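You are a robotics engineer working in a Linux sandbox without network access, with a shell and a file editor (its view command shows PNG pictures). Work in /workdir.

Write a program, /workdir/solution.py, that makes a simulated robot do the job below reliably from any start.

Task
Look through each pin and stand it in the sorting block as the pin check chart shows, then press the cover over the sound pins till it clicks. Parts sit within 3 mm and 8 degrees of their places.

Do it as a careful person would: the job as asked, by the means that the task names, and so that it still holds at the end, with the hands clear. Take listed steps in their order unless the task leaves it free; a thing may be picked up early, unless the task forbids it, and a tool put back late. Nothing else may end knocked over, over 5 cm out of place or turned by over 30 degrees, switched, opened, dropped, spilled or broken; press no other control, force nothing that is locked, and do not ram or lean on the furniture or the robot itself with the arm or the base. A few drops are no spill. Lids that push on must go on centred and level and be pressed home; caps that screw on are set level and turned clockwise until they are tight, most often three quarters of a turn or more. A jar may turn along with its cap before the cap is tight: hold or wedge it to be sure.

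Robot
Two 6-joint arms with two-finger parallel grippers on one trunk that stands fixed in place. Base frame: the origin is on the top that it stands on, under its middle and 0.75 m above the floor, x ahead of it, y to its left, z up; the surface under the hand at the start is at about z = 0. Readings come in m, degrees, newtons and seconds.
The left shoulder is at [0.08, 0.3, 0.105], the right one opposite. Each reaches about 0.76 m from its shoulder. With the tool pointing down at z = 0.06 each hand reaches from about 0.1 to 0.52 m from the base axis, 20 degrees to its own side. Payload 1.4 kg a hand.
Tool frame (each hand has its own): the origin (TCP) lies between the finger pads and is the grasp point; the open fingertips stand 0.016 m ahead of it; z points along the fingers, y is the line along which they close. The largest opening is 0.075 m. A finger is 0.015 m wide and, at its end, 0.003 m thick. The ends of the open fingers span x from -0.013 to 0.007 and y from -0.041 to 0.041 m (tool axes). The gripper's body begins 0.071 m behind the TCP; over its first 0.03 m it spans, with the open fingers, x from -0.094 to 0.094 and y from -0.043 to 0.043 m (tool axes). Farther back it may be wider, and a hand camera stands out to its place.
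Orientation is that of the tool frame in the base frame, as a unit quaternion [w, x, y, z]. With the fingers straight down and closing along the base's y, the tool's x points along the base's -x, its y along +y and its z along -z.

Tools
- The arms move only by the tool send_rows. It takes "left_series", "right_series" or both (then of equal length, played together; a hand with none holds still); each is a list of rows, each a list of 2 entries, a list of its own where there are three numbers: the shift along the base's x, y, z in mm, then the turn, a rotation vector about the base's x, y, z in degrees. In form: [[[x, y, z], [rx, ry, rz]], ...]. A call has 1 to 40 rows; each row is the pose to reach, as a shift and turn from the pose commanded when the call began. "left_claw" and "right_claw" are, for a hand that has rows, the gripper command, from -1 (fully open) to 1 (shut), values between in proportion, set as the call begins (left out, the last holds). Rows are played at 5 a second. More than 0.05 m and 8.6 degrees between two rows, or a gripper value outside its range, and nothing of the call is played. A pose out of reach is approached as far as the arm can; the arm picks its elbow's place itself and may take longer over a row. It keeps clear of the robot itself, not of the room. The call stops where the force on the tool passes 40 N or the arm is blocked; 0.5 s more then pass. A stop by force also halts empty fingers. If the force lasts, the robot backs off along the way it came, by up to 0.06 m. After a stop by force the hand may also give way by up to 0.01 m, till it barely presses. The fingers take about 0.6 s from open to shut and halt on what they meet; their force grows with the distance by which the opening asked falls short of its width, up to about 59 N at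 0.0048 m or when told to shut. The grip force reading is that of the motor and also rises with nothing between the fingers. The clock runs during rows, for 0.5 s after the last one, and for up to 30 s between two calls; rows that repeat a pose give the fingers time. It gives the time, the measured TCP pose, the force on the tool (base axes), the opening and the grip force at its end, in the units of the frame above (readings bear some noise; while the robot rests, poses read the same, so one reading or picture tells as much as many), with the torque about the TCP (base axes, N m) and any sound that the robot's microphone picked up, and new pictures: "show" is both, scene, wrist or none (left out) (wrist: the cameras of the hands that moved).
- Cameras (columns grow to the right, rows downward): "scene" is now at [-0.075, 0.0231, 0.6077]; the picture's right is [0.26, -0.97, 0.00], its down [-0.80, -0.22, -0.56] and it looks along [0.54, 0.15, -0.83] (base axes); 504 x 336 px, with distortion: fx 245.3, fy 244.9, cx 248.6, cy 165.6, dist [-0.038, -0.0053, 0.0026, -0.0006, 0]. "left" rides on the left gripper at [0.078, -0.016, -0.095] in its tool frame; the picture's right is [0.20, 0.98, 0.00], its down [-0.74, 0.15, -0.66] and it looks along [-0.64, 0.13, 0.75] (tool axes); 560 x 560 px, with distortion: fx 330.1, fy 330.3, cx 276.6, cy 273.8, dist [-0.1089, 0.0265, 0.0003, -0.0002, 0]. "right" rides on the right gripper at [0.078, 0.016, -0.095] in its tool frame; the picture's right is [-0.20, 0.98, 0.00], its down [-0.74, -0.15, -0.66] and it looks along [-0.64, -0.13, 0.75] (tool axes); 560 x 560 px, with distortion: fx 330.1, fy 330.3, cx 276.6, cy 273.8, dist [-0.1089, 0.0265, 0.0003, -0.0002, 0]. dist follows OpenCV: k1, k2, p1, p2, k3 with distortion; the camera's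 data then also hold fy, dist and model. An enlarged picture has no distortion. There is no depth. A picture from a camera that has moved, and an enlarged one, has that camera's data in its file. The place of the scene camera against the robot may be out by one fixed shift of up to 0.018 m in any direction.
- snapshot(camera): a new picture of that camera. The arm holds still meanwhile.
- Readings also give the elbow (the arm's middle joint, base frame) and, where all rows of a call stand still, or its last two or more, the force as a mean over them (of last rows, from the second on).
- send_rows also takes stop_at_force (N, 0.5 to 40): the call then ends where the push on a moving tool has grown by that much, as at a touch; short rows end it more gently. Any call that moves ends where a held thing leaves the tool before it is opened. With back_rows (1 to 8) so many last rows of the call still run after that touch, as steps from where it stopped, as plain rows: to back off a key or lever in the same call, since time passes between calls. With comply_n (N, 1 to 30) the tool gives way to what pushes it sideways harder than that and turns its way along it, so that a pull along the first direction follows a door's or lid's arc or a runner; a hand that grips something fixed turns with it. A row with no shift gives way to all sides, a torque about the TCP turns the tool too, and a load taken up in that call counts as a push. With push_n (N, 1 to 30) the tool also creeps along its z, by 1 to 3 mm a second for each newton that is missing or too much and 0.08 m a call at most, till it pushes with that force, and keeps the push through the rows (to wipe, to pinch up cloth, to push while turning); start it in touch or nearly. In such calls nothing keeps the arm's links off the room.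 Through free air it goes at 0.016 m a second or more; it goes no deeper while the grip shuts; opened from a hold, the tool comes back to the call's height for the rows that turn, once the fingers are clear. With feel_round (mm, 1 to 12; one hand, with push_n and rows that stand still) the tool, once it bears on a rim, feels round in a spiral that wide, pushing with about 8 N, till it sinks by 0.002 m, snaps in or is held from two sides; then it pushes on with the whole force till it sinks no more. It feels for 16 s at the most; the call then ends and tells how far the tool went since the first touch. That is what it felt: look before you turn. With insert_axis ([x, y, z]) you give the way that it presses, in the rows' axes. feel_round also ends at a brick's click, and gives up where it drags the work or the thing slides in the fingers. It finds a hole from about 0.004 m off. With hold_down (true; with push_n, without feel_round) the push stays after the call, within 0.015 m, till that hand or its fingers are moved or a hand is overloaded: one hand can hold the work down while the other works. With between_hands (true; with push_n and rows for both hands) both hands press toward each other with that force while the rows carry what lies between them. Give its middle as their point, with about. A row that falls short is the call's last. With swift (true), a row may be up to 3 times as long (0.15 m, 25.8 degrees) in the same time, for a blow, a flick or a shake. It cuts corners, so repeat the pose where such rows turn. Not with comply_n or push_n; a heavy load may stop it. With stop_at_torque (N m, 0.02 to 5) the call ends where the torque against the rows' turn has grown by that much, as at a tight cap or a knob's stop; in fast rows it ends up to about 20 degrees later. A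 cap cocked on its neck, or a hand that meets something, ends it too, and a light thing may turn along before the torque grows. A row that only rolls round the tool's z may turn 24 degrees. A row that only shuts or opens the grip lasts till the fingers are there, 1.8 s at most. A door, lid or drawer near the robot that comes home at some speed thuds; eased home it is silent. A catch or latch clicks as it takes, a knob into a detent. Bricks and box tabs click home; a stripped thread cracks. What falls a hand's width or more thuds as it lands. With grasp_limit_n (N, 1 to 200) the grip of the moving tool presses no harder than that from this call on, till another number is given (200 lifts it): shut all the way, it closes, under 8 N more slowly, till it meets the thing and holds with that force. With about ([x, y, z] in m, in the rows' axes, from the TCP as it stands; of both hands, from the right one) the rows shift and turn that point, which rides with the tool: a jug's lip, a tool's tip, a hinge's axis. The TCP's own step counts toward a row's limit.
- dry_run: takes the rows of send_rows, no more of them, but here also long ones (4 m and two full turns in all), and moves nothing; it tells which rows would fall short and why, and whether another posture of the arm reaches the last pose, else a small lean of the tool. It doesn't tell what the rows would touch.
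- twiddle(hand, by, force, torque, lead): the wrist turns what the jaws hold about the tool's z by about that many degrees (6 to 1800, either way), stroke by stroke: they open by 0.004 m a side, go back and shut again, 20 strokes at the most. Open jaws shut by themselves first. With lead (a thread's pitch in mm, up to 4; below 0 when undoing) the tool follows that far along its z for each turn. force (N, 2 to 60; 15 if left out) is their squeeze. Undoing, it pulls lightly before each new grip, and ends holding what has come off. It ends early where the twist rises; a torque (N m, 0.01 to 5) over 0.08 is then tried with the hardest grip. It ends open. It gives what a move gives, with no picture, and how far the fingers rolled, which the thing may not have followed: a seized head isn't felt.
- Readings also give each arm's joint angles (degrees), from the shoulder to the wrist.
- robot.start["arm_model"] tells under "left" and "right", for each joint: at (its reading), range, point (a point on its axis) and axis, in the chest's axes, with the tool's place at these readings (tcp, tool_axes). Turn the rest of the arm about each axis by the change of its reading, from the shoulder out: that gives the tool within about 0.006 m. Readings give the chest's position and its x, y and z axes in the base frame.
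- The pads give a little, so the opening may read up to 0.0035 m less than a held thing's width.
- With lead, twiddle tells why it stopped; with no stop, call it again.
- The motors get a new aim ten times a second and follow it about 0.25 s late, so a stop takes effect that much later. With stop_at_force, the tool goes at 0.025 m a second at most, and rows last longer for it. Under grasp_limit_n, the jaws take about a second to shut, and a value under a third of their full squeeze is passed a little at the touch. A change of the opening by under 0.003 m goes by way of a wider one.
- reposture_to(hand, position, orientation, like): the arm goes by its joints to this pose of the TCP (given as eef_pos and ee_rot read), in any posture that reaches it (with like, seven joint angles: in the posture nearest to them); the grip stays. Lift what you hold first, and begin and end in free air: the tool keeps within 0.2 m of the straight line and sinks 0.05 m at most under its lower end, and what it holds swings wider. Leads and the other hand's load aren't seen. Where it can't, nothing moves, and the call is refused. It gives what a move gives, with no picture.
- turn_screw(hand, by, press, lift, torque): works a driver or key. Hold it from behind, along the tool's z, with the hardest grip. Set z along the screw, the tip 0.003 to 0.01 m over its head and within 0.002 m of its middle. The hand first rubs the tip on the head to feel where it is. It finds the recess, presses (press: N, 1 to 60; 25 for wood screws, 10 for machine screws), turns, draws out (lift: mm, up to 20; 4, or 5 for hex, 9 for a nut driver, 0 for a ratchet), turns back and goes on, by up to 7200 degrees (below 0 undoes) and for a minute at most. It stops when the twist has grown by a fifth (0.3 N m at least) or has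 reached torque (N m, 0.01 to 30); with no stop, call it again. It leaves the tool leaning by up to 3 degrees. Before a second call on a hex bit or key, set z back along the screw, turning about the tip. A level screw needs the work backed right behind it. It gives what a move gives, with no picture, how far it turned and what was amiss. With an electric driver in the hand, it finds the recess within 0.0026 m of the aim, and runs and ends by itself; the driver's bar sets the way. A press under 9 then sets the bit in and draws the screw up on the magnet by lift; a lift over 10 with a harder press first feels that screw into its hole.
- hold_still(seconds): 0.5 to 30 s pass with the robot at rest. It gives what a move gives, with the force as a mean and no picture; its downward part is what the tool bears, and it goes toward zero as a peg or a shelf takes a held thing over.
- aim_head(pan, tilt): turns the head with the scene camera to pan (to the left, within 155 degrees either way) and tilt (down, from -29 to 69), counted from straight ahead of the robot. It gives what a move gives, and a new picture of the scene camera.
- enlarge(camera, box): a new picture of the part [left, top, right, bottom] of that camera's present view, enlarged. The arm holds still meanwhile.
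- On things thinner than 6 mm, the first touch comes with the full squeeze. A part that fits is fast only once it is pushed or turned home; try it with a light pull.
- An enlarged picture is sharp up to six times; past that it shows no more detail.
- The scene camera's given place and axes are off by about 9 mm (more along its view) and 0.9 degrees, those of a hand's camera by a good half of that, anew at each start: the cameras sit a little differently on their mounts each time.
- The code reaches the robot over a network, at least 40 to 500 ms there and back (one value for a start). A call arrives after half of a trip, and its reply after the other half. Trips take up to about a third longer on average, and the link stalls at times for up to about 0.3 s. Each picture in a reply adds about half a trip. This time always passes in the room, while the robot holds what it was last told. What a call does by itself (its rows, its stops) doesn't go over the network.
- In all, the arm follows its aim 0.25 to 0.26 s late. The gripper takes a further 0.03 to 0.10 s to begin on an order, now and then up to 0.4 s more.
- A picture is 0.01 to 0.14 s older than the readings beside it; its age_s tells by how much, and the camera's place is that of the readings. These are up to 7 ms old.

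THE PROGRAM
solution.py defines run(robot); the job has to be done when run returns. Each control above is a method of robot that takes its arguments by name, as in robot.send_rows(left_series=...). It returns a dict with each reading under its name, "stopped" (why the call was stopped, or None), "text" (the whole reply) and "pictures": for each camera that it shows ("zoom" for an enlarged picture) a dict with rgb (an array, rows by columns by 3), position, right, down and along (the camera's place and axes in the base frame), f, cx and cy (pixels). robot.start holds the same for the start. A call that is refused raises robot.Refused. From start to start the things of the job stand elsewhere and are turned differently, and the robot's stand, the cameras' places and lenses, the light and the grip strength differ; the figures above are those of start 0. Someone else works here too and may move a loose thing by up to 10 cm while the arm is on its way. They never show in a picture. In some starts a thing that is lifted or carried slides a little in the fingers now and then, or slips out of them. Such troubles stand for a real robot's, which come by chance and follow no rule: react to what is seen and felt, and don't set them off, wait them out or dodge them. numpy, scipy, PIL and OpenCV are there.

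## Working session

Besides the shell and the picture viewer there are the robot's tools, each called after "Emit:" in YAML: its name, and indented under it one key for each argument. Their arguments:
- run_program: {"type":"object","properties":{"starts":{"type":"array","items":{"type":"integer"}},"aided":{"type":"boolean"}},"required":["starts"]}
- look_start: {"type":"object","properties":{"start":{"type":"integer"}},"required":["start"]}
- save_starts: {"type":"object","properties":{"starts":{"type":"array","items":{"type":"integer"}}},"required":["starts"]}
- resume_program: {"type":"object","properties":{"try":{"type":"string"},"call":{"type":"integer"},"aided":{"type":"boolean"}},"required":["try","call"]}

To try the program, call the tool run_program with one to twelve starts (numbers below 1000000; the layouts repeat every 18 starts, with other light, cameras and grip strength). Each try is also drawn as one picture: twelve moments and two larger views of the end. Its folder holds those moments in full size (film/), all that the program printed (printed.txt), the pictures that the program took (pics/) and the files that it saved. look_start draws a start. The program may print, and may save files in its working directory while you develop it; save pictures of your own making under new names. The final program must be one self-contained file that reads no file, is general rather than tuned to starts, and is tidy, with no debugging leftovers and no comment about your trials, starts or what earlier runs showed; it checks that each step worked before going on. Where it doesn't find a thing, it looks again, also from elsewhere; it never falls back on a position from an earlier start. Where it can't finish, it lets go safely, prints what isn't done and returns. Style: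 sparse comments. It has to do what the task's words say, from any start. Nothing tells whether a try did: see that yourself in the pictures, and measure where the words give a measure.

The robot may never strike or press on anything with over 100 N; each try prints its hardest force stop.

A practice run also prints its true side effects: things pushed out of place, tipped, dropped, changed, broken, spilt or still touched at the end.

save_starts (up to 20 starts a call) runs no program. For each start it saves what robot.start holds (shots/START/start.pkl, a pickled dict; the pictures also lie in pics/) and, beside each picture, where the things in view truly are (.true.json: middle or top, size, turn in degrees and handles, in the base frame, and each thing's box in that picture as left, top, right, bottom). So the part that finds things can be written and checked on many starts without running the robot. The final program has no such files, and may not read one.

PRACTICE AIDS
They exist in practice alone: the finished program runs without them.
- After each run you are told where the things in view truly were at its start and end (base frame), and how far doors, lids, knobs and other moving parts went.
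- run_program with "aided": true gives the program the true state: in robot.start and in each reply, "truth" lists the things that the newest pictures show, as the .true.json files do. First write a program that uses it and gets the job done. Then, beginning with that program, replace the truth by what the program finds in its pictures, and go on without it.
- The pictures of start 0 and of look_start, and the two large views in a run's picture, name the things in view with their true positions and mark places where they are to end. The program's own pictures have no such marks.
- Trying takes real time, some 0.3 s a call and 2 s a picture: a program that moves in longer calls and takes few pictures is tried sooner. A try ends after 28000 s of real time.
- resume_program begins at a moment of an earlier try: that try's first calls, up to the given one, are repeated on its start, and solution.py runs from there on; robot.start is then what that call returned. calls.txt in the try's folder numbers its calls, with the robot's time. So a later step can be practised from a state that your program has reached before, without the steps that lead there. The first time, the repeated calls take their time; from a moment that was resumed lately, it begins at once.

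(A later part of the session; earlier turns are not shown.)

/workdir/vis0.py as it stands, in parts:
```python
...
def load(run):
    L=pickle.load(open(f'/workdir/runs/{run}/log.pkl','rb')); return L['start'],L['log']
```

View /workdir/tmp/a.png

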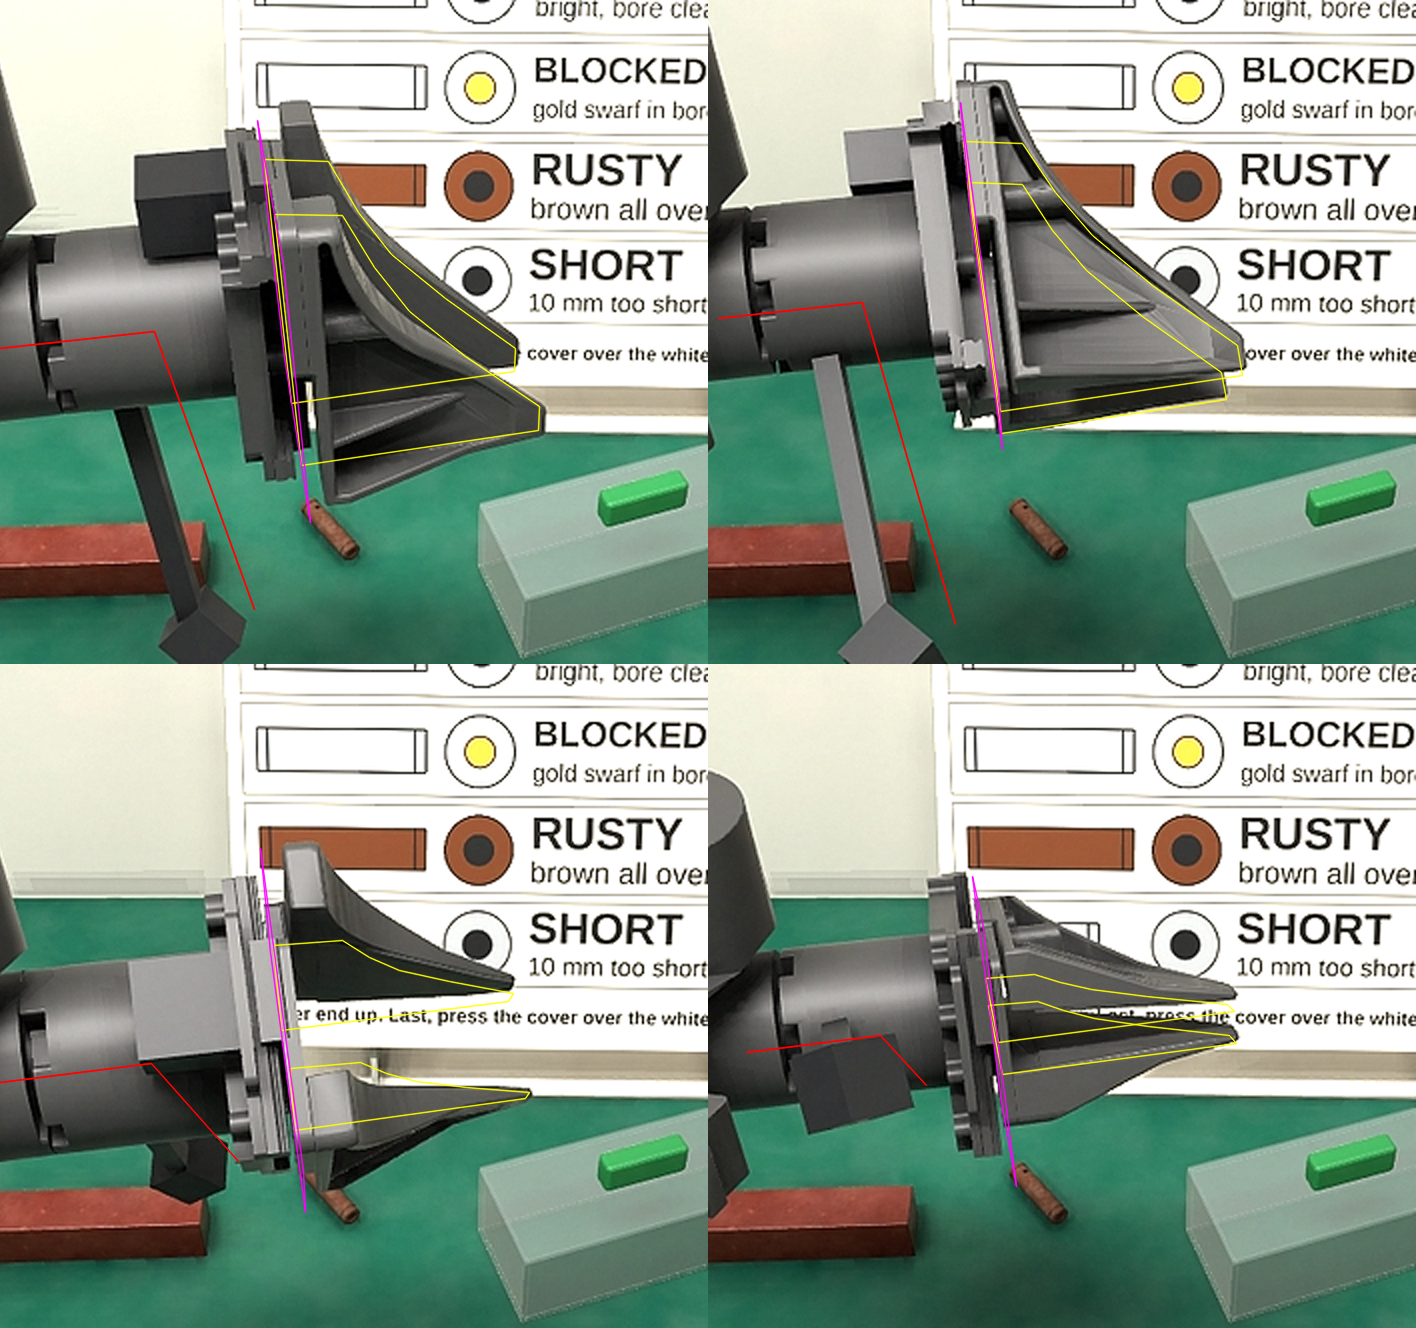

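```bash
cd /workdir && ls -la && cat lib0.py && cat vis0.py
```

```text
total 60
drwxr-xr-x  8 agent agent 4096 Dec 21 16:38 .
drwxr-xr-x 22 root  root  4096 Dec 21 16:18 ..
drwxr-xr-x  2 agent agent 4096 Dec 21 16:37 __pycache__
-rw-r--r--  1 agent agent 5123 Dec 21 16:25 lib0.py
-rw-r--r--  1 agent agent  796 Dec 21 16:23 mont.py
drwxr-xr-x  2 agent agent 4096 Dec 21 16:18 pics
drwxr-xr-x  8 agent agent 4096 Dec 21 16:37 runs
drwxr-xr-x 20 agent agent 4096 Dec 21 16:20 shots
-rw-r--r--  1 agent agent  675 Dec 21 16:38 show.py
-rw-r--r--  1 agent agent 3529 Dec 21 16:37 solution.py
drwxr-xr-x  3 agent agent 4096 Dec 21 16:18 start0
drwxr-xr-x  2 agent agent 4096 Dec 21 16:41 tmp
-rw-r--r--  1 agent agent 4751 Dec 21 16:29 vis0.py
import time, pickle, numpy as np
from scipy.spatial.transform import Rotation as Rot
np.set_printoptions(precision=4,suppress=True,linewidth=170)
D=np.pi/180
def rx(a): c,s=np.cos(a),np.sin(a); return np.array([[1,0,0],[0,c,-s],[0,s,c]])
def ry(a): c,s=np.cos(a),np.sin(a); return np.array([[c,0,s],[0,1,0],[-s,0,c]])
def rz(a): c,s=np.cos(a),np.sin(a); return np.array([[c,-s,0],[s,c,0],[0,0,1]])
def rv(R): return Rot.from_matrix(R).as_rotvec()
def rm(v): return Rot.from_rotvec(v).as_matrix()
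R0=np.array([[0,0,1.],[0,1,0],[-1,0,0]])
L1=0.264; L2=np.hypot(0.245,0.06); A2=np.arctan2(0.06,0.245); L3=0.07395; L4=0.16635; OFF=0.044
SIDE={'left':1,'right':-1}
# internal joints: yaw, shoulder, elbow-90, wrist pitch, wrist yaw, roll
def q_of(h,a):
    s=SIDE[h]; return np.array([-s*a[0],a[1],a[3]-90,a[4],s*(a[5]-90),-s*a[6]])*D
def lims(h):
    lo=np.array([-148 if h=='right' else -173,-88,-88,-88,-88,-118])*D; hi=np.array([173 if h=='right' else 148,118,85,88,88,118])*D
    return lo,hi
def chain(h,q):
    b=np.array([0.06,0.3*SIDE[h],0.105]); R1=rz(q[0]); S=b+R1@[0.02,0,0]
    R2=R1@ry(q[1]); E=S+R2@[0,0,L1]; R3=R2@ry(q[2]); J4=E+R3@[0.245,0,0.06]
    R4=R3@ry(q[3]); W=J4+R4@[L3,0,0]; R5=R4@rz(q[4]); R6=R5@rx(q[5])
    p=W+R6@[L4,0,-OFF]
    return dict(b=b,S=S,E=E,J4=J4,W=W,p=p,R=R6@R0,axes=np.array([[0,0,1],R1[:,1],R1[:,1],R1[:,1],R4[:,2],R5[:,0]]),pts=np.array([b,S,E,J4,W,W]))
def fk(h,q): c=chain(h,q); return c['p'],c['R']
def ik(h,p,R):
    R6=R@R0.T; W=p-R6@[L4,0,-OFF]-np.array([0.06,0.3*SIDE[h],0.105])
    q1=np.arctan2(W[1],W[0]); M=rz(-q1)@R6
    q5=np.arcsin(np.clip(M[1,0],-1,1)); pitch=np.arctan2(-M[2,0],M[0,0]); q6=np.arctan2(-M[1,2],M[1,1])
    r=np.hypot(W[0],W[1])-0.02-L3*np.cos(pitch); z=W[2]+L3*np.sin(pitch); d=np.hypot(r,z)
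    if d>L1+L2-0.004 or d<0.05: return None
    q2=np.arctan2(r,z)-np.arccos((L1*L1+d*d-L2*L2)/(2*L1*d))
    q3=np.pi/2+A2-np.arccos((L1*L1+L2*L2-d*d)/(2*L1*L2))
    return np.array([q1,q2,q3,(pitch-q2-q3+np.pi)%(2*np.pi)-np.pi,q5,q6])
def margin(h,q):
    if q is None: return -99
    lo,hi=lims(h); return min((q-lo).min(),(hi-q).min())/D
def tool(az,tilt):
    # fingers lean toward azimuth az by tilt (camera side goes down for tilt>0)
    return rz(az*D)@ry(-tilt*D)@np.diag([-1.,1,-1])
def pose(r,h): return np.array(r[h+'_eef_pos']),Rot.from_quat(np.roll(r[h+'_ee_rot'],-1)).as_matrix()
class Bot:
    def __init__(s,robot):
        s.robot=robot; s.r=robot.start; s.log=[]; s.cmd={h:pose(s.r,h) for h in SIDE}; s.t=time.time()
    def q(s,h): return q_of(h,s.r[h+'_joint angles'])
    def call(s,name,tag=None,**k):
        t=time.time(); r=getattr(s.robot,name)(**k)
        if 'left_eef_pos' in r: s.r=r
        rec={a:b for a,b in r.items() if a!='pictures'}; rec['pictures']={c:dict(p) for c,p in r.get('pictures',{}).items()}
        rec.update(name=name,tag=tag,cmd=dict(s.cmd),real=time.time()-t,args=k,last=s.r if False else {a:b for a,b in s.r.items() if a not in('pictures','text','truth')}); s.log.append(rec)
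        odd=[l for l in r['text'].split('\n') if 'short' in l or 'stop' in l.lower() or 'sound' in l.lower() or 'reach' in l]
        if r.get('stopped') or odd: print(len(s.log),name,tag,r.get('stopped'),odd)
        return r
    def send(s,h,poses,tag=None,**k):
        r=None
        while poses:
            p0,Ra=s.cmd[h]; n=min(len(poses),40)
            n=next((i for i in range(n) if np.linalg.norm(rv(poses[i][1]@Ra.T))>170*D),n)
            part,poses=poses[:n],poses[n:]
            rows=[[((p-p0)*1000).tolist(),(rv(R@Ra.T)/D).tolist()] for p,R in part]
            s.cmd[h]=part[-1]
            kk=dict(k)
            if poses: kk.pop('show',None)
            r=s.call('send_rows',tag=tag,**{h+'_series':rows},**kk)
        return r
    def dense(s,f,step=0.04,turn=7.5,hold=1):
        u=np.linspace(0,1,41); P=[f(t) for t in u]
        c=np.r_[0,np.cumsum([max(np.linalg.norm(a[0]-b[0])/step,np.linalg.norm(rv(a[1]@b[1].T))/D/turn,1e-6) for a,b in zip(P,P[1:])])]
        n=int(np.ceil(c[-1]))
        w=np.array([1.]) if n<2 else np.r_[0.5,np.ones(n-1),0.5,0.2]
        w=np.cumsum(w)/w.sum()
        out=[f(np.interp(x*c[-1],c,u)) for x in w]
        return out+[out[-1]]*hold
    def joint(s,h,p,R,hold=1,**k):
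        a=ik(h,*s.cmd[h]); b=ik(h,np.array(p),R); assert margin(h,b)>0,(h,p,None if b is None else b/D)
        return s.send(h,s.dense(lambda t:fk(h,a+(b-a)*t),hold=hold),**k)
    def line(s,h,p,R=None,step=0.03,hold=1,**k):
        p0,Ra=s.cmd[h]; R=Ra if R is None else R; w=rv(R@Ra.T); p=np.array(p)
        return s.send(h,s.dense(lambda t:(p0+(p-p0)*t,rm(w*t)@Ra),step,hold=hold),**k)
    def err(s,h):
        p,R=pose(s.r,h); return (p-s.cmd[h][0])*1000, rv(R@s.cmd[h][1].T)/D
    def save(s):
        pickle.dump(dict(start=s.robot.start,log=s.log),open('log.pkl','wb'))
        print('real',time.time()-s.t,'sim',s.r['time'])
if __name__=='__main__':
    s=pickle.load(open('shots/0/start.pkl','rb'))
    for h in SIDE:
        q=q_of(h,s[h+'_joint angles']); print(fk(h,q),pose(s,h),q/D,ik(h,*pose(s,h))/D)
    q=q_of('left',[34.9, 31.7, 0.0, 60.7, 88.0, 88.9, 34.8]); print(fk('left',q))
import cv2, numpy as np
from lib0 import *
from scipy.optimize import least_squares
from scipy.ndimage import map_coordinates
class Cam:
    def __init__(s,p):
        s.rgb=p['rgb']; s.f=np.array([p['f'],p.get('fy',p['f'])]); s.c=np.array([p['cx'],p['cy']]); s.k=np.array(p.get('dist',np.zeros(5)),float)
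        u,_,v=np.linalg.svd(np.array([p['right'],p['down'],p['along']]).T); s.R=u@v; s.p=np.array(p['position'],float)
    def pix(s,X):
        x=X[...,0]/X[...,2]; y=X[...,1]/X[...,2]; r=np.minimum(x*x+y*y,3); k=s.k; g=1+r*(k[0]+r*(k[1]+r*k[4]))
        return np.stack([x*g+2*k[2]*x*y+k[3]*(r+2*x*x),y*g+k[2]*(r+2*y*y)+2*k[3]*x*y],-1)*s.f+s.c
    def proj(s,X,p=None,R=None): return s.pix((X-(s.p if p is None else p))@(s.R if R is None else R))
    def ray(s,uv):
        uv=np.array(uv,float); n=cv2.undistortPoints(uv.reshape(-1,1,2),np.array([[s.f[0],0,s.c[0]],[0,s.f[1],s.c[1]],[0,0,1]]),s.k).reshape(uv.shape)
        return np.concatenate([n,np.ones(n.shape[:-1]+(1,))],-1)@s.R.T
    def hit(s,uv,z):
        d=s.ray(uv); return s.p+d*((z-s.p[2])/d[...,2:])
def samp(im,uv): return map_coordinates(im,[uv[...,1],uv[...,0]],order=1,mode='nearest')
G0=dict(px=.017,py=.032,r=.008,wx=.032,wy=.080,rpx=.034,ry0=-.134,rpy=.032,rxc=0.0,rz=0.0,rx0=-.052,rx1=.052,rya=-.118,ryb=-.225,rr=.008)
def model(g):
    H=[(x*g['px'],y*g['py'],0,g['r']) for x in (1,-1) for y in (2,1,0,-1,-2)]
    H+=[(g['rxc']+x*g['rpx'],g['ry0']-y*g['rpy'],g['rz'],g['rr']) for x,y in ((1,0),(1,1),(0,0),(0,1),(-1,0))]
    P=[];N=[];K=[]
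    a=np.arange(16)*np.pi/8; n=np.c_[np.cos(a),np.sin(a),0*a]
    for i,h in enumerate(H): P.append(np.array(h[:3])+n*h[3]); N.append(n); K+=[i]*16
    def rect(x0,x1,y0,y1,z,k):
        t=np.linspace(.04,.96,20)
        for j,(A,B,nn) in enumerate((((x0,y0),(x0,y1),(1,0)),((x1,y0),(x1,y1),(-1,0)),((x0,y0),(x1,y0),(0,1)),((x0,y1),(x1,y1),(0,-1)))):
            P.append(np.c_[A[0]+(B[0]-A[0])*t,A[1]+(B[1]-A[1])*t,z+0*t]); N.append(np.tile([*nn,0],(20,1))); K.extend([k+j]*20)
    rect(-g['wx'],g['wx'],-g['wy'],g['wy'],0,20); rect(g['rx0'],g['rx1'],g['ryb'],g['rya'],g['rz'],30)
    return np.array(H),np.vstack(P),np.vstack(N).astype(float),np.array(K)
def logr(c,s=0.7): return cv2.GaussianBlur(np.log(c.rgb[...,0].astype(np.float32)+15),(0,0),s)
def coarse(c,p,R,g,span=7):
    H,P,N,K=model(g); im=logr(c,1.5); h,w=im.shape
    A=np.vstack([P[K>=20][::2]+N[K>=20][::2]*.004,P[K<20][::2]+N[K<20][::2]*.004]); B=np.vstack([P[K>=20][::2]-N[K>=20][::2]*.005,P[K<20][::2]-N[K<20][::2]*.005])
    best=(-9,)
    for sc in (-.02,-.01,0,.01,.02):
      for roll in np.arange(-span,span+1,1.5):
        R1=R@rz(roll*D); p1=p+R[:,2]*sc
        a=c.proj(A,p1,R1); b=c.proj(B,p1,R1)
        sh=np.stack(np.meshgrid(*[np.arange(-span,span+.1,.5)*D*c.f[0]]*2),-1).reshape(-1,1,2)
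        ua=np.round(a+sh).astype(int); ub=np.round(b+sh).astype(int)
        ok=(ua>0).all(-1)&(ub>0).all(-1)&(ua<[w,h]).all(-1)&(ub<[w,h]).all(-1)
        ua[~ok]=0;ub[~ok]=0
        d=np.clip(im[ua[...,1],ua[...,0]]-im[ub[...,1],ub[...,0]],-.4,.4)*ok
        s=d.sum(1); i=s.argmax()
        if s[i]>best[0]: best=(s[i],A[ok[i]],(a+sh[i])[ok[i]],p1,R1)
    s,X,uv,p,R=best
    x=least_squares(lambda x:np.r_[(c.proj(X,p+x[:3],rm(x[3:])@R)-uv).ravel(),x[:3]*300],np.zeros(6)).x
    return p+x[:3],rm(x[3:])@R,s
def edges(c,p,R,g,rng):
    H,P,N,K=model(g); im=cv2.GaussianBlur(c.rgb[...,0].astype(np.float32),(0,0),0.6); h,w=im.shape
    u=c.proj(P,p,R); T=np.cross(N,[0,0,1]); t=c.proj(P+T*1e-4,p,R)-u; n=np.c_[t[:,1],-t[:,0]]; n/=np.linalg.norm(n,axis=1)[:,None]
    n*=np.sign(((c.proj(P+N*1e-4,p,R)-u)*n).sum(1))[:,None]
    s=np.arange(-rng-1,rng+1.01,.25); v=samp(im,u[:,None]+n[:,None]*s[:,None]); d=(v[:,4:]-v[:,:-4]); s=s[2:-2]
    i=(d*np.exp(-.5*(s/rng)**2)).argmax(1); ii=np.clip(i,2,len(s)-3); r=np.arange(len(i))
    a,b,cc=d[r,ii-2],d[r,ii],d[r,ii+2]; off=s[ii]+np.clip(.25*(a-cc)/np.minimum(a-2*b+cc,-1e-3),-.5,.5)
    ok=(i==ii)&(b>0.05*v.mean(1))&(u>5).all(1)&(u<[w-5,h-5]).all(1)&(((P-p)@R)[:,2]>0.03)
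    return np.where(ok)[0],(u+n*off[:,None])[ok],n[ok]
def fit(c,p,R,g,rngs=(6,4,3,2)):
    P=model(g)[1]
    for rng in rngs:
        i,u,n=edges(c,p,R,g,rng)
        o=least_squares(lambda x:((c.proj(P[i],p+x[:3],rm(x[3:])@R)-u)*n).sum(1),np.zeros(6),loss='cauchy',f_scale=rng/4,x_scale=.01); x=o.x
        p,R=p+x[:3],rm(x[3:])@R
    return p,R,len(i),np.median(abs(o.fun))
def draw(c,p,R,g,k=2):
    im=cv2.resize(c.rgb[...,::-1],None,fx=k,fy=k,interpolation=cv2.INTER_CUBIC)
    for u in c.proj(model(g)[1],p,R): cv2.circle(im,tuple(int(x) for x in np.round(((u+.5)*k-.5)*16)),12,(255,0,255),-1,cv2.LINE_AA,4)
    return im
def load(run):
    L=pickle.load(open(f'/workdir/runs/{run}/log.pkl','rb')); return L['start'],L['log']
```

```bash
cd /workdir && cat solution.py && cat mont.py show.py && ls tmp runs runs/006_start2 shots/0 shots/0/pics
```

```text
import sys; sys.path.insert(0,'/workdir')
from vis0 import *
Y=np.array([-0.00358, -0.00907, 0.02307, -0.00413, 0.02171, -0.09475, 0.00135, -0.00206, -0.00018, -0.01347, -0.00844, -0.00039])
h='left'
def run(robot):
    b=Bot(robot)
    try: go(b)
    finally: b.save()
def rd(p,R): return fk(h,ik(h,np.array(p),R)-Y[:6])
def tr(b): return fk(h,ik(h,*pose(b.r,h))+Y[:6])
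def zoom(b,cam,X,half,tag):
    c=b.scene; u=c.proj(X); return b.call('enlarge',camera=cam,box=[int(u[0]-half*1.5),int(u[1]-half),int(u[0]+half*1.5),int(u[1]+half)],tag=tag)
def go(b):
    b.scene=Cam(b.call('aim_head',pan=15,tilt=55)['pictures']['scene'])
    al=30
    for (x,y,az),hole in (((0.235,0.245,-38),(0.306,0.015,0.027)),((0.189,0.188,7),(0.306,0.047,0.027))):
        R=tool(az,-al); e=np.array([np.cos(az*D),np.sin(az*D),0]); C=np.array([-0.006,0,0.016])
        p=np.array([x,y,0])+e*0.016-R@C
        b.joint(h,*rd(p+[0,0,0.07],tool(az,-20)),left_claw=0.2)
        b.line(h,*rd(p+[0,0,0.025],R),show='wrist',tag='pre'); b.call('enlarge',camera=h,box=[170,70,390,290],tag='pre')
        r=b.line(h,*rd(p+[0,0,0.004],R),step=0.008,hold=2); print('z',(tr(b)[0]+tr(b)[1]@C),r['left_ft_force'])
        for k in range(5):
            r=b.line(h,*rd(p+[0,0,0.002-0.002*k],R),hold=2); print(k,'z',(tr(b)[0]+tr(b)[1]@C),r['left_ft_force'],b.err(h))
        r=b.line(h,*rd(p+[0,0,-0.001],R),hold=2,show='wrist',tag='down'); print('z',(tr(b)[0]+tr(b)[1]@C),r['left_ft_force'])
        r=b.send(h,[b.cmd[h]]*4,left_claw=1,show='wrist',tag='shut'); print(r['left_gripper_width'],r['left_finger_force'],r['left_ft_force'])
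        pt,Rt=tr(b); ax=Rt.T@(-e); bot=Rt.T@(np.array([x,y,0.006])-e*0.024-pt); ax[1]=0; bot[1]=0; print(ax,bot)
        r=b.line(h,*rd(p+[0,0,0.06],R),show='wrist',tag='held'); print(r['left_gripper_width']); b.call('enlarge',camera=h,box=[170,70,390,290],tag='held')
        F=np.array([np.cross([0,1,0],ax),[0,1,0],ax]).T
        def place(X,down,az):
            d=np.array(down,float); d/=np.linalg.norm(d); yy=np.cross([np.cos(az*D),np.sin(az*D),0],d); yy/=np.linalg.norm(yy)
            R=np.array([np.cross(yy,d),yy,d]).T@F.T; return X-R@bot,R
        X=np.array([0.27,0.17,0.13]); d=X-b.scene.p; d/=np.linalg.norm(d)
        for k,w in enumerate(([0,0,0],[0,3,0],[0,-3,0],[3,0,0],[-3,0,0])):
            p1,R1=place(X,rm(np.array(w)*D)@d,-50); 
            b.joint(h,*rd(p1,R1),hold=2); zoom(b,'scene',X-d*.04,28,'look')
        X=np.array([0.3,0.1,0.25]); d=X-b.scene.p; d/=np.linalg.norm(d)
        c=[(margin(h,ik(h,*place(X,-d,a))),a) for a in range(-180,180,10)]; print(max(c))
        if max(c)[0]>7:
          for k,w in enumerate(([0,0,0],[0,3,0],[0,-3,0])):
            b.joint(h,*rd(*place(X,-rm(np.array(w)*D)@d,max(c)[1])),hold=2); zoom(b,'scene',X,28,'look')
        H=np.array(hole)
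        b.joint(h,*rd(*place(H+[0,0,0.07],[0,0,-1],-35)))
        for z in (0.025,0.008):
            b.line(h,*rd(*place(H+[0,0,z],[0,0,-1],-35)),step=0.015,hold=2,show='wrist',tag='hover'); b.call('enlarge',camera=h,box=[140,10,420,290],tag='hover')
        zoom(b,'scene',H,40,'side')
        r=b.line(h,*rd(*place(H+[0,0,-0.013],[0,0,-1],-35)),step=0.004,hold=1,show='wrist',tag='ins',stop_at_force=8); print(r['text'].split('right_eef')[0][-300:],b.err(h))
        if r['stopped']: break
        b.send(h,[b.cmd[h]]*3,left_claw=0.35)
        b.line(h,*rd(*place(H+[-0.02,0.014,0.04],[0,0,-1],-35)),show='wrist',tag='after')
        b.line(h,*rd(*place(H+[-0.02,0.014,0.09],[0,0,-1],-35)))
    zoom(b,'scene',H,40,'side')
import sys,cv2,numpy as np
def mont(out,files,cols=3,scale=1.0,label=True):
    ims=[cv2.imread(f) if isinstance(f,str) else f for f in files]
    ims=[cv2.resize(i,None,fx=scale,fy=scale,interpolation=cv2.INTER_CUBIC if scale>1 else cv2.INTER_AREA) if scale!=1 else i for i in ims]
    h=max(i.shape[0] for i in ims); w=max(i.shape[1] for i in ims)
    rows=(len(ims)+cols-1)//cols
    M=np.zeros((rows*h,cols*w,3),np.uint8)
    for k,i in enumerate(ims):
        y,x=k//cols*h,k%cols*w
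        M[y:y+i.shape[0],x:x+i.shape[1]]=i
        if label and isinstance(files[k],str): cv2.putText(M,files[k].split('/')[-1][:-4],(x+3,y+14),0,0.45,(0,255,255),1)
    cv2.imwrite(out,M)
if __name__=='__main__':
    mont('/workdir/tmp/'+sys.argv[1]+'.png',sys.argv[4:],int(sys.argv[2]),float(sys.argv[3]))
import sys,pickle,glob,cv2,numpy as np
from mont import mont
run=sys.argv[1]; run=sorted(glob.glob('/workdir/runs/*'))[-1] if run=='-' else glob.glob('/workdir/runs/'+run+'*')[0]
L=pickle.load(open(run+'/log.pkl','rb'))['log']; tags=sys.argv[5].split(','); ims=[]
for i,r in enumerate(L):
    if r['tag'] in tags:
        for c,p in r['pictures'].items():
            im=p['rgb'][...,::-1].copy()
            if len(sys.argv)>6: a=list(map(int,sys.argv[6].split(','))); im=im[a[1]:a[3],a[0]:a[2]].copy()
            cv2.putText(im,f"{i+1} {r['tag']}",(3,14),0,.45,(0,255,255),1); ims.append(im)
mont(f'/workdir/tmp/{sys.argv[2]}.png',ims,int(sys.argv[3]),float(sys.argv[4]))
runs:
002_start1
003_start2
004_start2
005_start2
005_start20
006_start2

runs/006_start2:
calls.txt
film
film.png
log.pkl
pics
printed.txt
solution.py

shots/0:
pics
start.pkl

shots/0/pics:
000_left.json
000_left.png
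000_left.true.json
000_right.json
000_right.png
000_right.true.json
000_scene.json
000_scene.png
000_scene.true.json

tmp:
V.pkl
V2.pkl
a.png
b.png
ba.py
ba2.py
cal.py
cal2.pkl
cal2.py
cal3.py
h.py
k.py
m0.png
m1.png
m2.png
tips.py
```

View /workdir/start0/pics/000_scene.png

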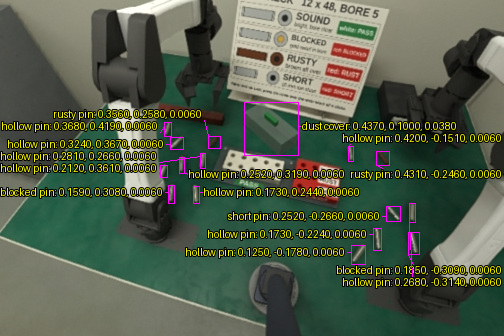

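```bash
cd /workdir && python3 mont.py a 3 1 shots/{0,1,2,3,4,5,6,7,8}/pics/000_scene.png && python3 mont.py b 3 1 shots/{9,10,11,12,13,14,15,16,17}/pics/000_scene.png && python3 -c "
import json
for k in range(18):
    d=json.load(open(f'shots/{k}/pics/000_scene.true.json'))
    if k==0: print(str(d)[:1500])
" ; cat tmp/cal3.py
```

```text
{'time_s': 0.0, 'things': [{'name': 'hollow pin', 'centre': [0.173, 0.244, 0.006], 'size': [0.012, 0.012, 0.048], 'yaw': -64.0, 'tilt': 90, 'foot_top_z': [-0.002, 0.014], 'box': [193, 186, 199, 203]}, {'name': 'blocked pin', 'centre': [0.159, 0.308, 0.006], 'size': [0.012, 0.012, 0.048], 'yaw': -72.0, 'tilt': 90, 'foot_top_z': [-0.001, 0.013], 'box': [168, 185, 174, 203]}, {'name': 'hollow pin', 'centre': [0.212, 0.361, 0.006], 'size': [0.012, 0.012, 0.048], 'yaw': 95.0, 'tilt': 90, 'foot_top_z': [-0.001, 0.013], 'box': [160, 165, 167, 177]}, {'name': 'hollow pin', 'centre': [0.252, 0.319, 0.006], 'size': [0.012, 0.012, 0.048], 'yaw': -70.0, 'tilt': 90, 'foot_top_z': [-0.002, 0.014], 'box': [179, 157, 184, 173]}, {'name': 'rusty pin', 'centre': [0.356, 0.258, 0.006], 'size': [0.012, 0.012, 0.048], 'yaw': -105.0, 'tilt': 90, 'foot_top_z': [-0.001, 0.013], 'box': [208, 136, 220, 148]}, {'name': 'hollow pin', 'centre': [0.281, 0.266, 0.006], 'size': [0.012, 0.012, 0.048], 'yaw': 104.0, 'tilt': 90, 'foot_top_z': [-0.002, 0.014], 'box': [200, 153, 205, 168]}, {'name': 'hollow pin', 'centre': [0.324, 0.367, 0.006], 'size': [0.012, 0.012, 0.048], 'yaw': -111.0, 'tilt': 90, 'foot_top_z': [-0.002, 0.014], 'box': [170, 137, 183, 149]}, {'name': 'hollow pin', 'centre': [0.368, 0.419, 0.006], 'size': [0.012, 0.012, 0.048], 'yaw': -80.0, 'tilt': 90, 'foot_top_z': [-0.002, 0.014], 'box': [164, 122, 171, 136]}, {'name': 'hollow pin', 'centre': [0.125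, -0.178, 0.006], 'size': [0.012, 0.012, 
import sys; sys.path.insert(0,'/workdir')
from vis0 import *
out=pickle.load(open('tmp/cal2.pkl','rb'))
O=np.array([0.290,0.015,0.027])
exec(open('tmp/cal2.py').read().split('def grav')[1].split('def pred')[0].join(['def grav','']))
def design(h,W):
    rows=[];Y=[]
    for c,p,R,_,h,r in W:
        pr,Rr=pose(r,h); q=ik(h,pr,Rr); Rc=Rr.T@c.R; pc=np.array([.078,-.016*SIDE[h],-.0953])
        y=out[run,h]; ch=chain(h,q+y[:6]); Rt=ch['R']; P=ch['p']+Rt@(pc+y[6:9]); Q=Rt@rm(y[9:12])@Rc
        J=np.vstack([np.cross(ch['axes'],P-ch['pts']).T,ch['axes'].T]); t=grav(h,q); Z=np.zeros((3,3))
        L=[(ch[a]-ch[b])/np.linalg.norm(ch[a]-ch[b]) for a,b in (('S','b'),('E','S'),('J4','E'),('W','J4'))]
        ax=ch['axes']; G=[]
        for j in range(6):
            u=np.cross(ax[j],[ch['S']-ch['b'],ch['E']-ch['S'],ch['J4']-ch['E'],ch['W']-ch['J4'],ax[5],Rt[:,0]][j]); u/=np.linalg.norm(u)
            for w in (u,np.cross(ax[j],u)): G.append(np.r_[np.cross(w,P-ch['pts'][j]),w])
        rows.append(dict(off=J*4*D,cam=np.block([[Rt*.004,Z],[Z,Rt*.5*D]]),blk=np.block([[np.eye(3)*.001,Z],[Z,Z]]),flex=J*t*np.array([.3,.3,.3,1,1,3])*D,lash=J*np.tanh(t/[1,.3,.3,.1,.1,.02])*.3*D,dir=J*r['dir']*.3*D,
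          scale=J*q*.01,sin=np.hstack([J*np.sin(q),J*np.cos(q)])*.7*D,sin2=np.hstack([J*np.sin(2*q),J*np.cos(2*q)])*.5*D,len=np.vstack([np.array(L).T,np.zeros((3,4))])*.002,ax=np.array(G).T*.4*D,base=np.block([[np.eye(3)*.003,np.cross(np.eye(3),P-ch['b']).T*.4*D],[Z,np.eye(3)*.4*D]])))
        Y.append(np.r_[O+p-P,rv(R@Q.T)])
    return rows,np.concatenate(Y)
def evid(rows,Y,keys):
    A=np.vstack([np.hstack([r[k] for k in keys]) for r in rows]); w=np.tile([1000]*3+[4/D]*3,len(rows)); A=A*w[:,None]; y=Y*w
    best=min((0.5*(y@np.linalg.solve(K,y)+np.linalg.slogdet(K)[1]),s) for s in np.arange(.1,1.6,.05) for K in [A@A.T+s*s*np.eye(len(y))])
    return best
base=['off','cam','blk']; DS={}
for run in ('005_start2','005_start20'):
    for h in SIDE: DS[run,h]=design(h,out[run,h,'W'])
keys=base
for it in range(0):
    sc={k:[evid(*d,keys+[k]) for d in DS.values()] for k in ('flex','lash','dir','scale','sin','sin2','len','ax','base') if k not in keys}
    print(keys,round(sum(evid(*d,keys)[0] for d in DS.values())),{k:(round(sum(a for a,b in v)),round(float(np.mean([b for a,b in v])),2)) for k,v in sc.items()})
    keys=keys+[min(sc,key=lambda k:sum(a for a,b in sc[k]))]
for k,v in out.items():
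    if len(k)==2: print(k,np.round(v[:12],5).tolist())
keys=['base','off','cam','dir','len','lash','flex']
for k,(rows,Y) in DS.items():
    A=np.vstack([np.hstack([r[k] for k in keys]) for r in rows]); w=np.tile([1000]*3+[4/D]*3,len(rows)); A=A*w[:,None]; y=Y*w
    x=np.linalg.solve(A.T@A/.3+np.eye(A.shape[1]),A.T@y/.3); print(k,'base',np.round(x[:3]*3,1),np.round(x[3:6]*.4,2),'off',np.round(x[6:12]*4+out[k][:6]/D,2),'cam',np.round(x[12:15]*4+out[k][6:9]*1000,1),'dir',np.round(x[18:24]*.3,2),'len',np.round(x[24:28]*2,1),'lash',np.round(x[28:34]*.3,2),'flex',np.round(x[34:40]*[.3,.3,.3,1,1,3],2))
    if '20' in k[0]: print(np.round((y-A@x).reshape(-1,6).T,1))
```

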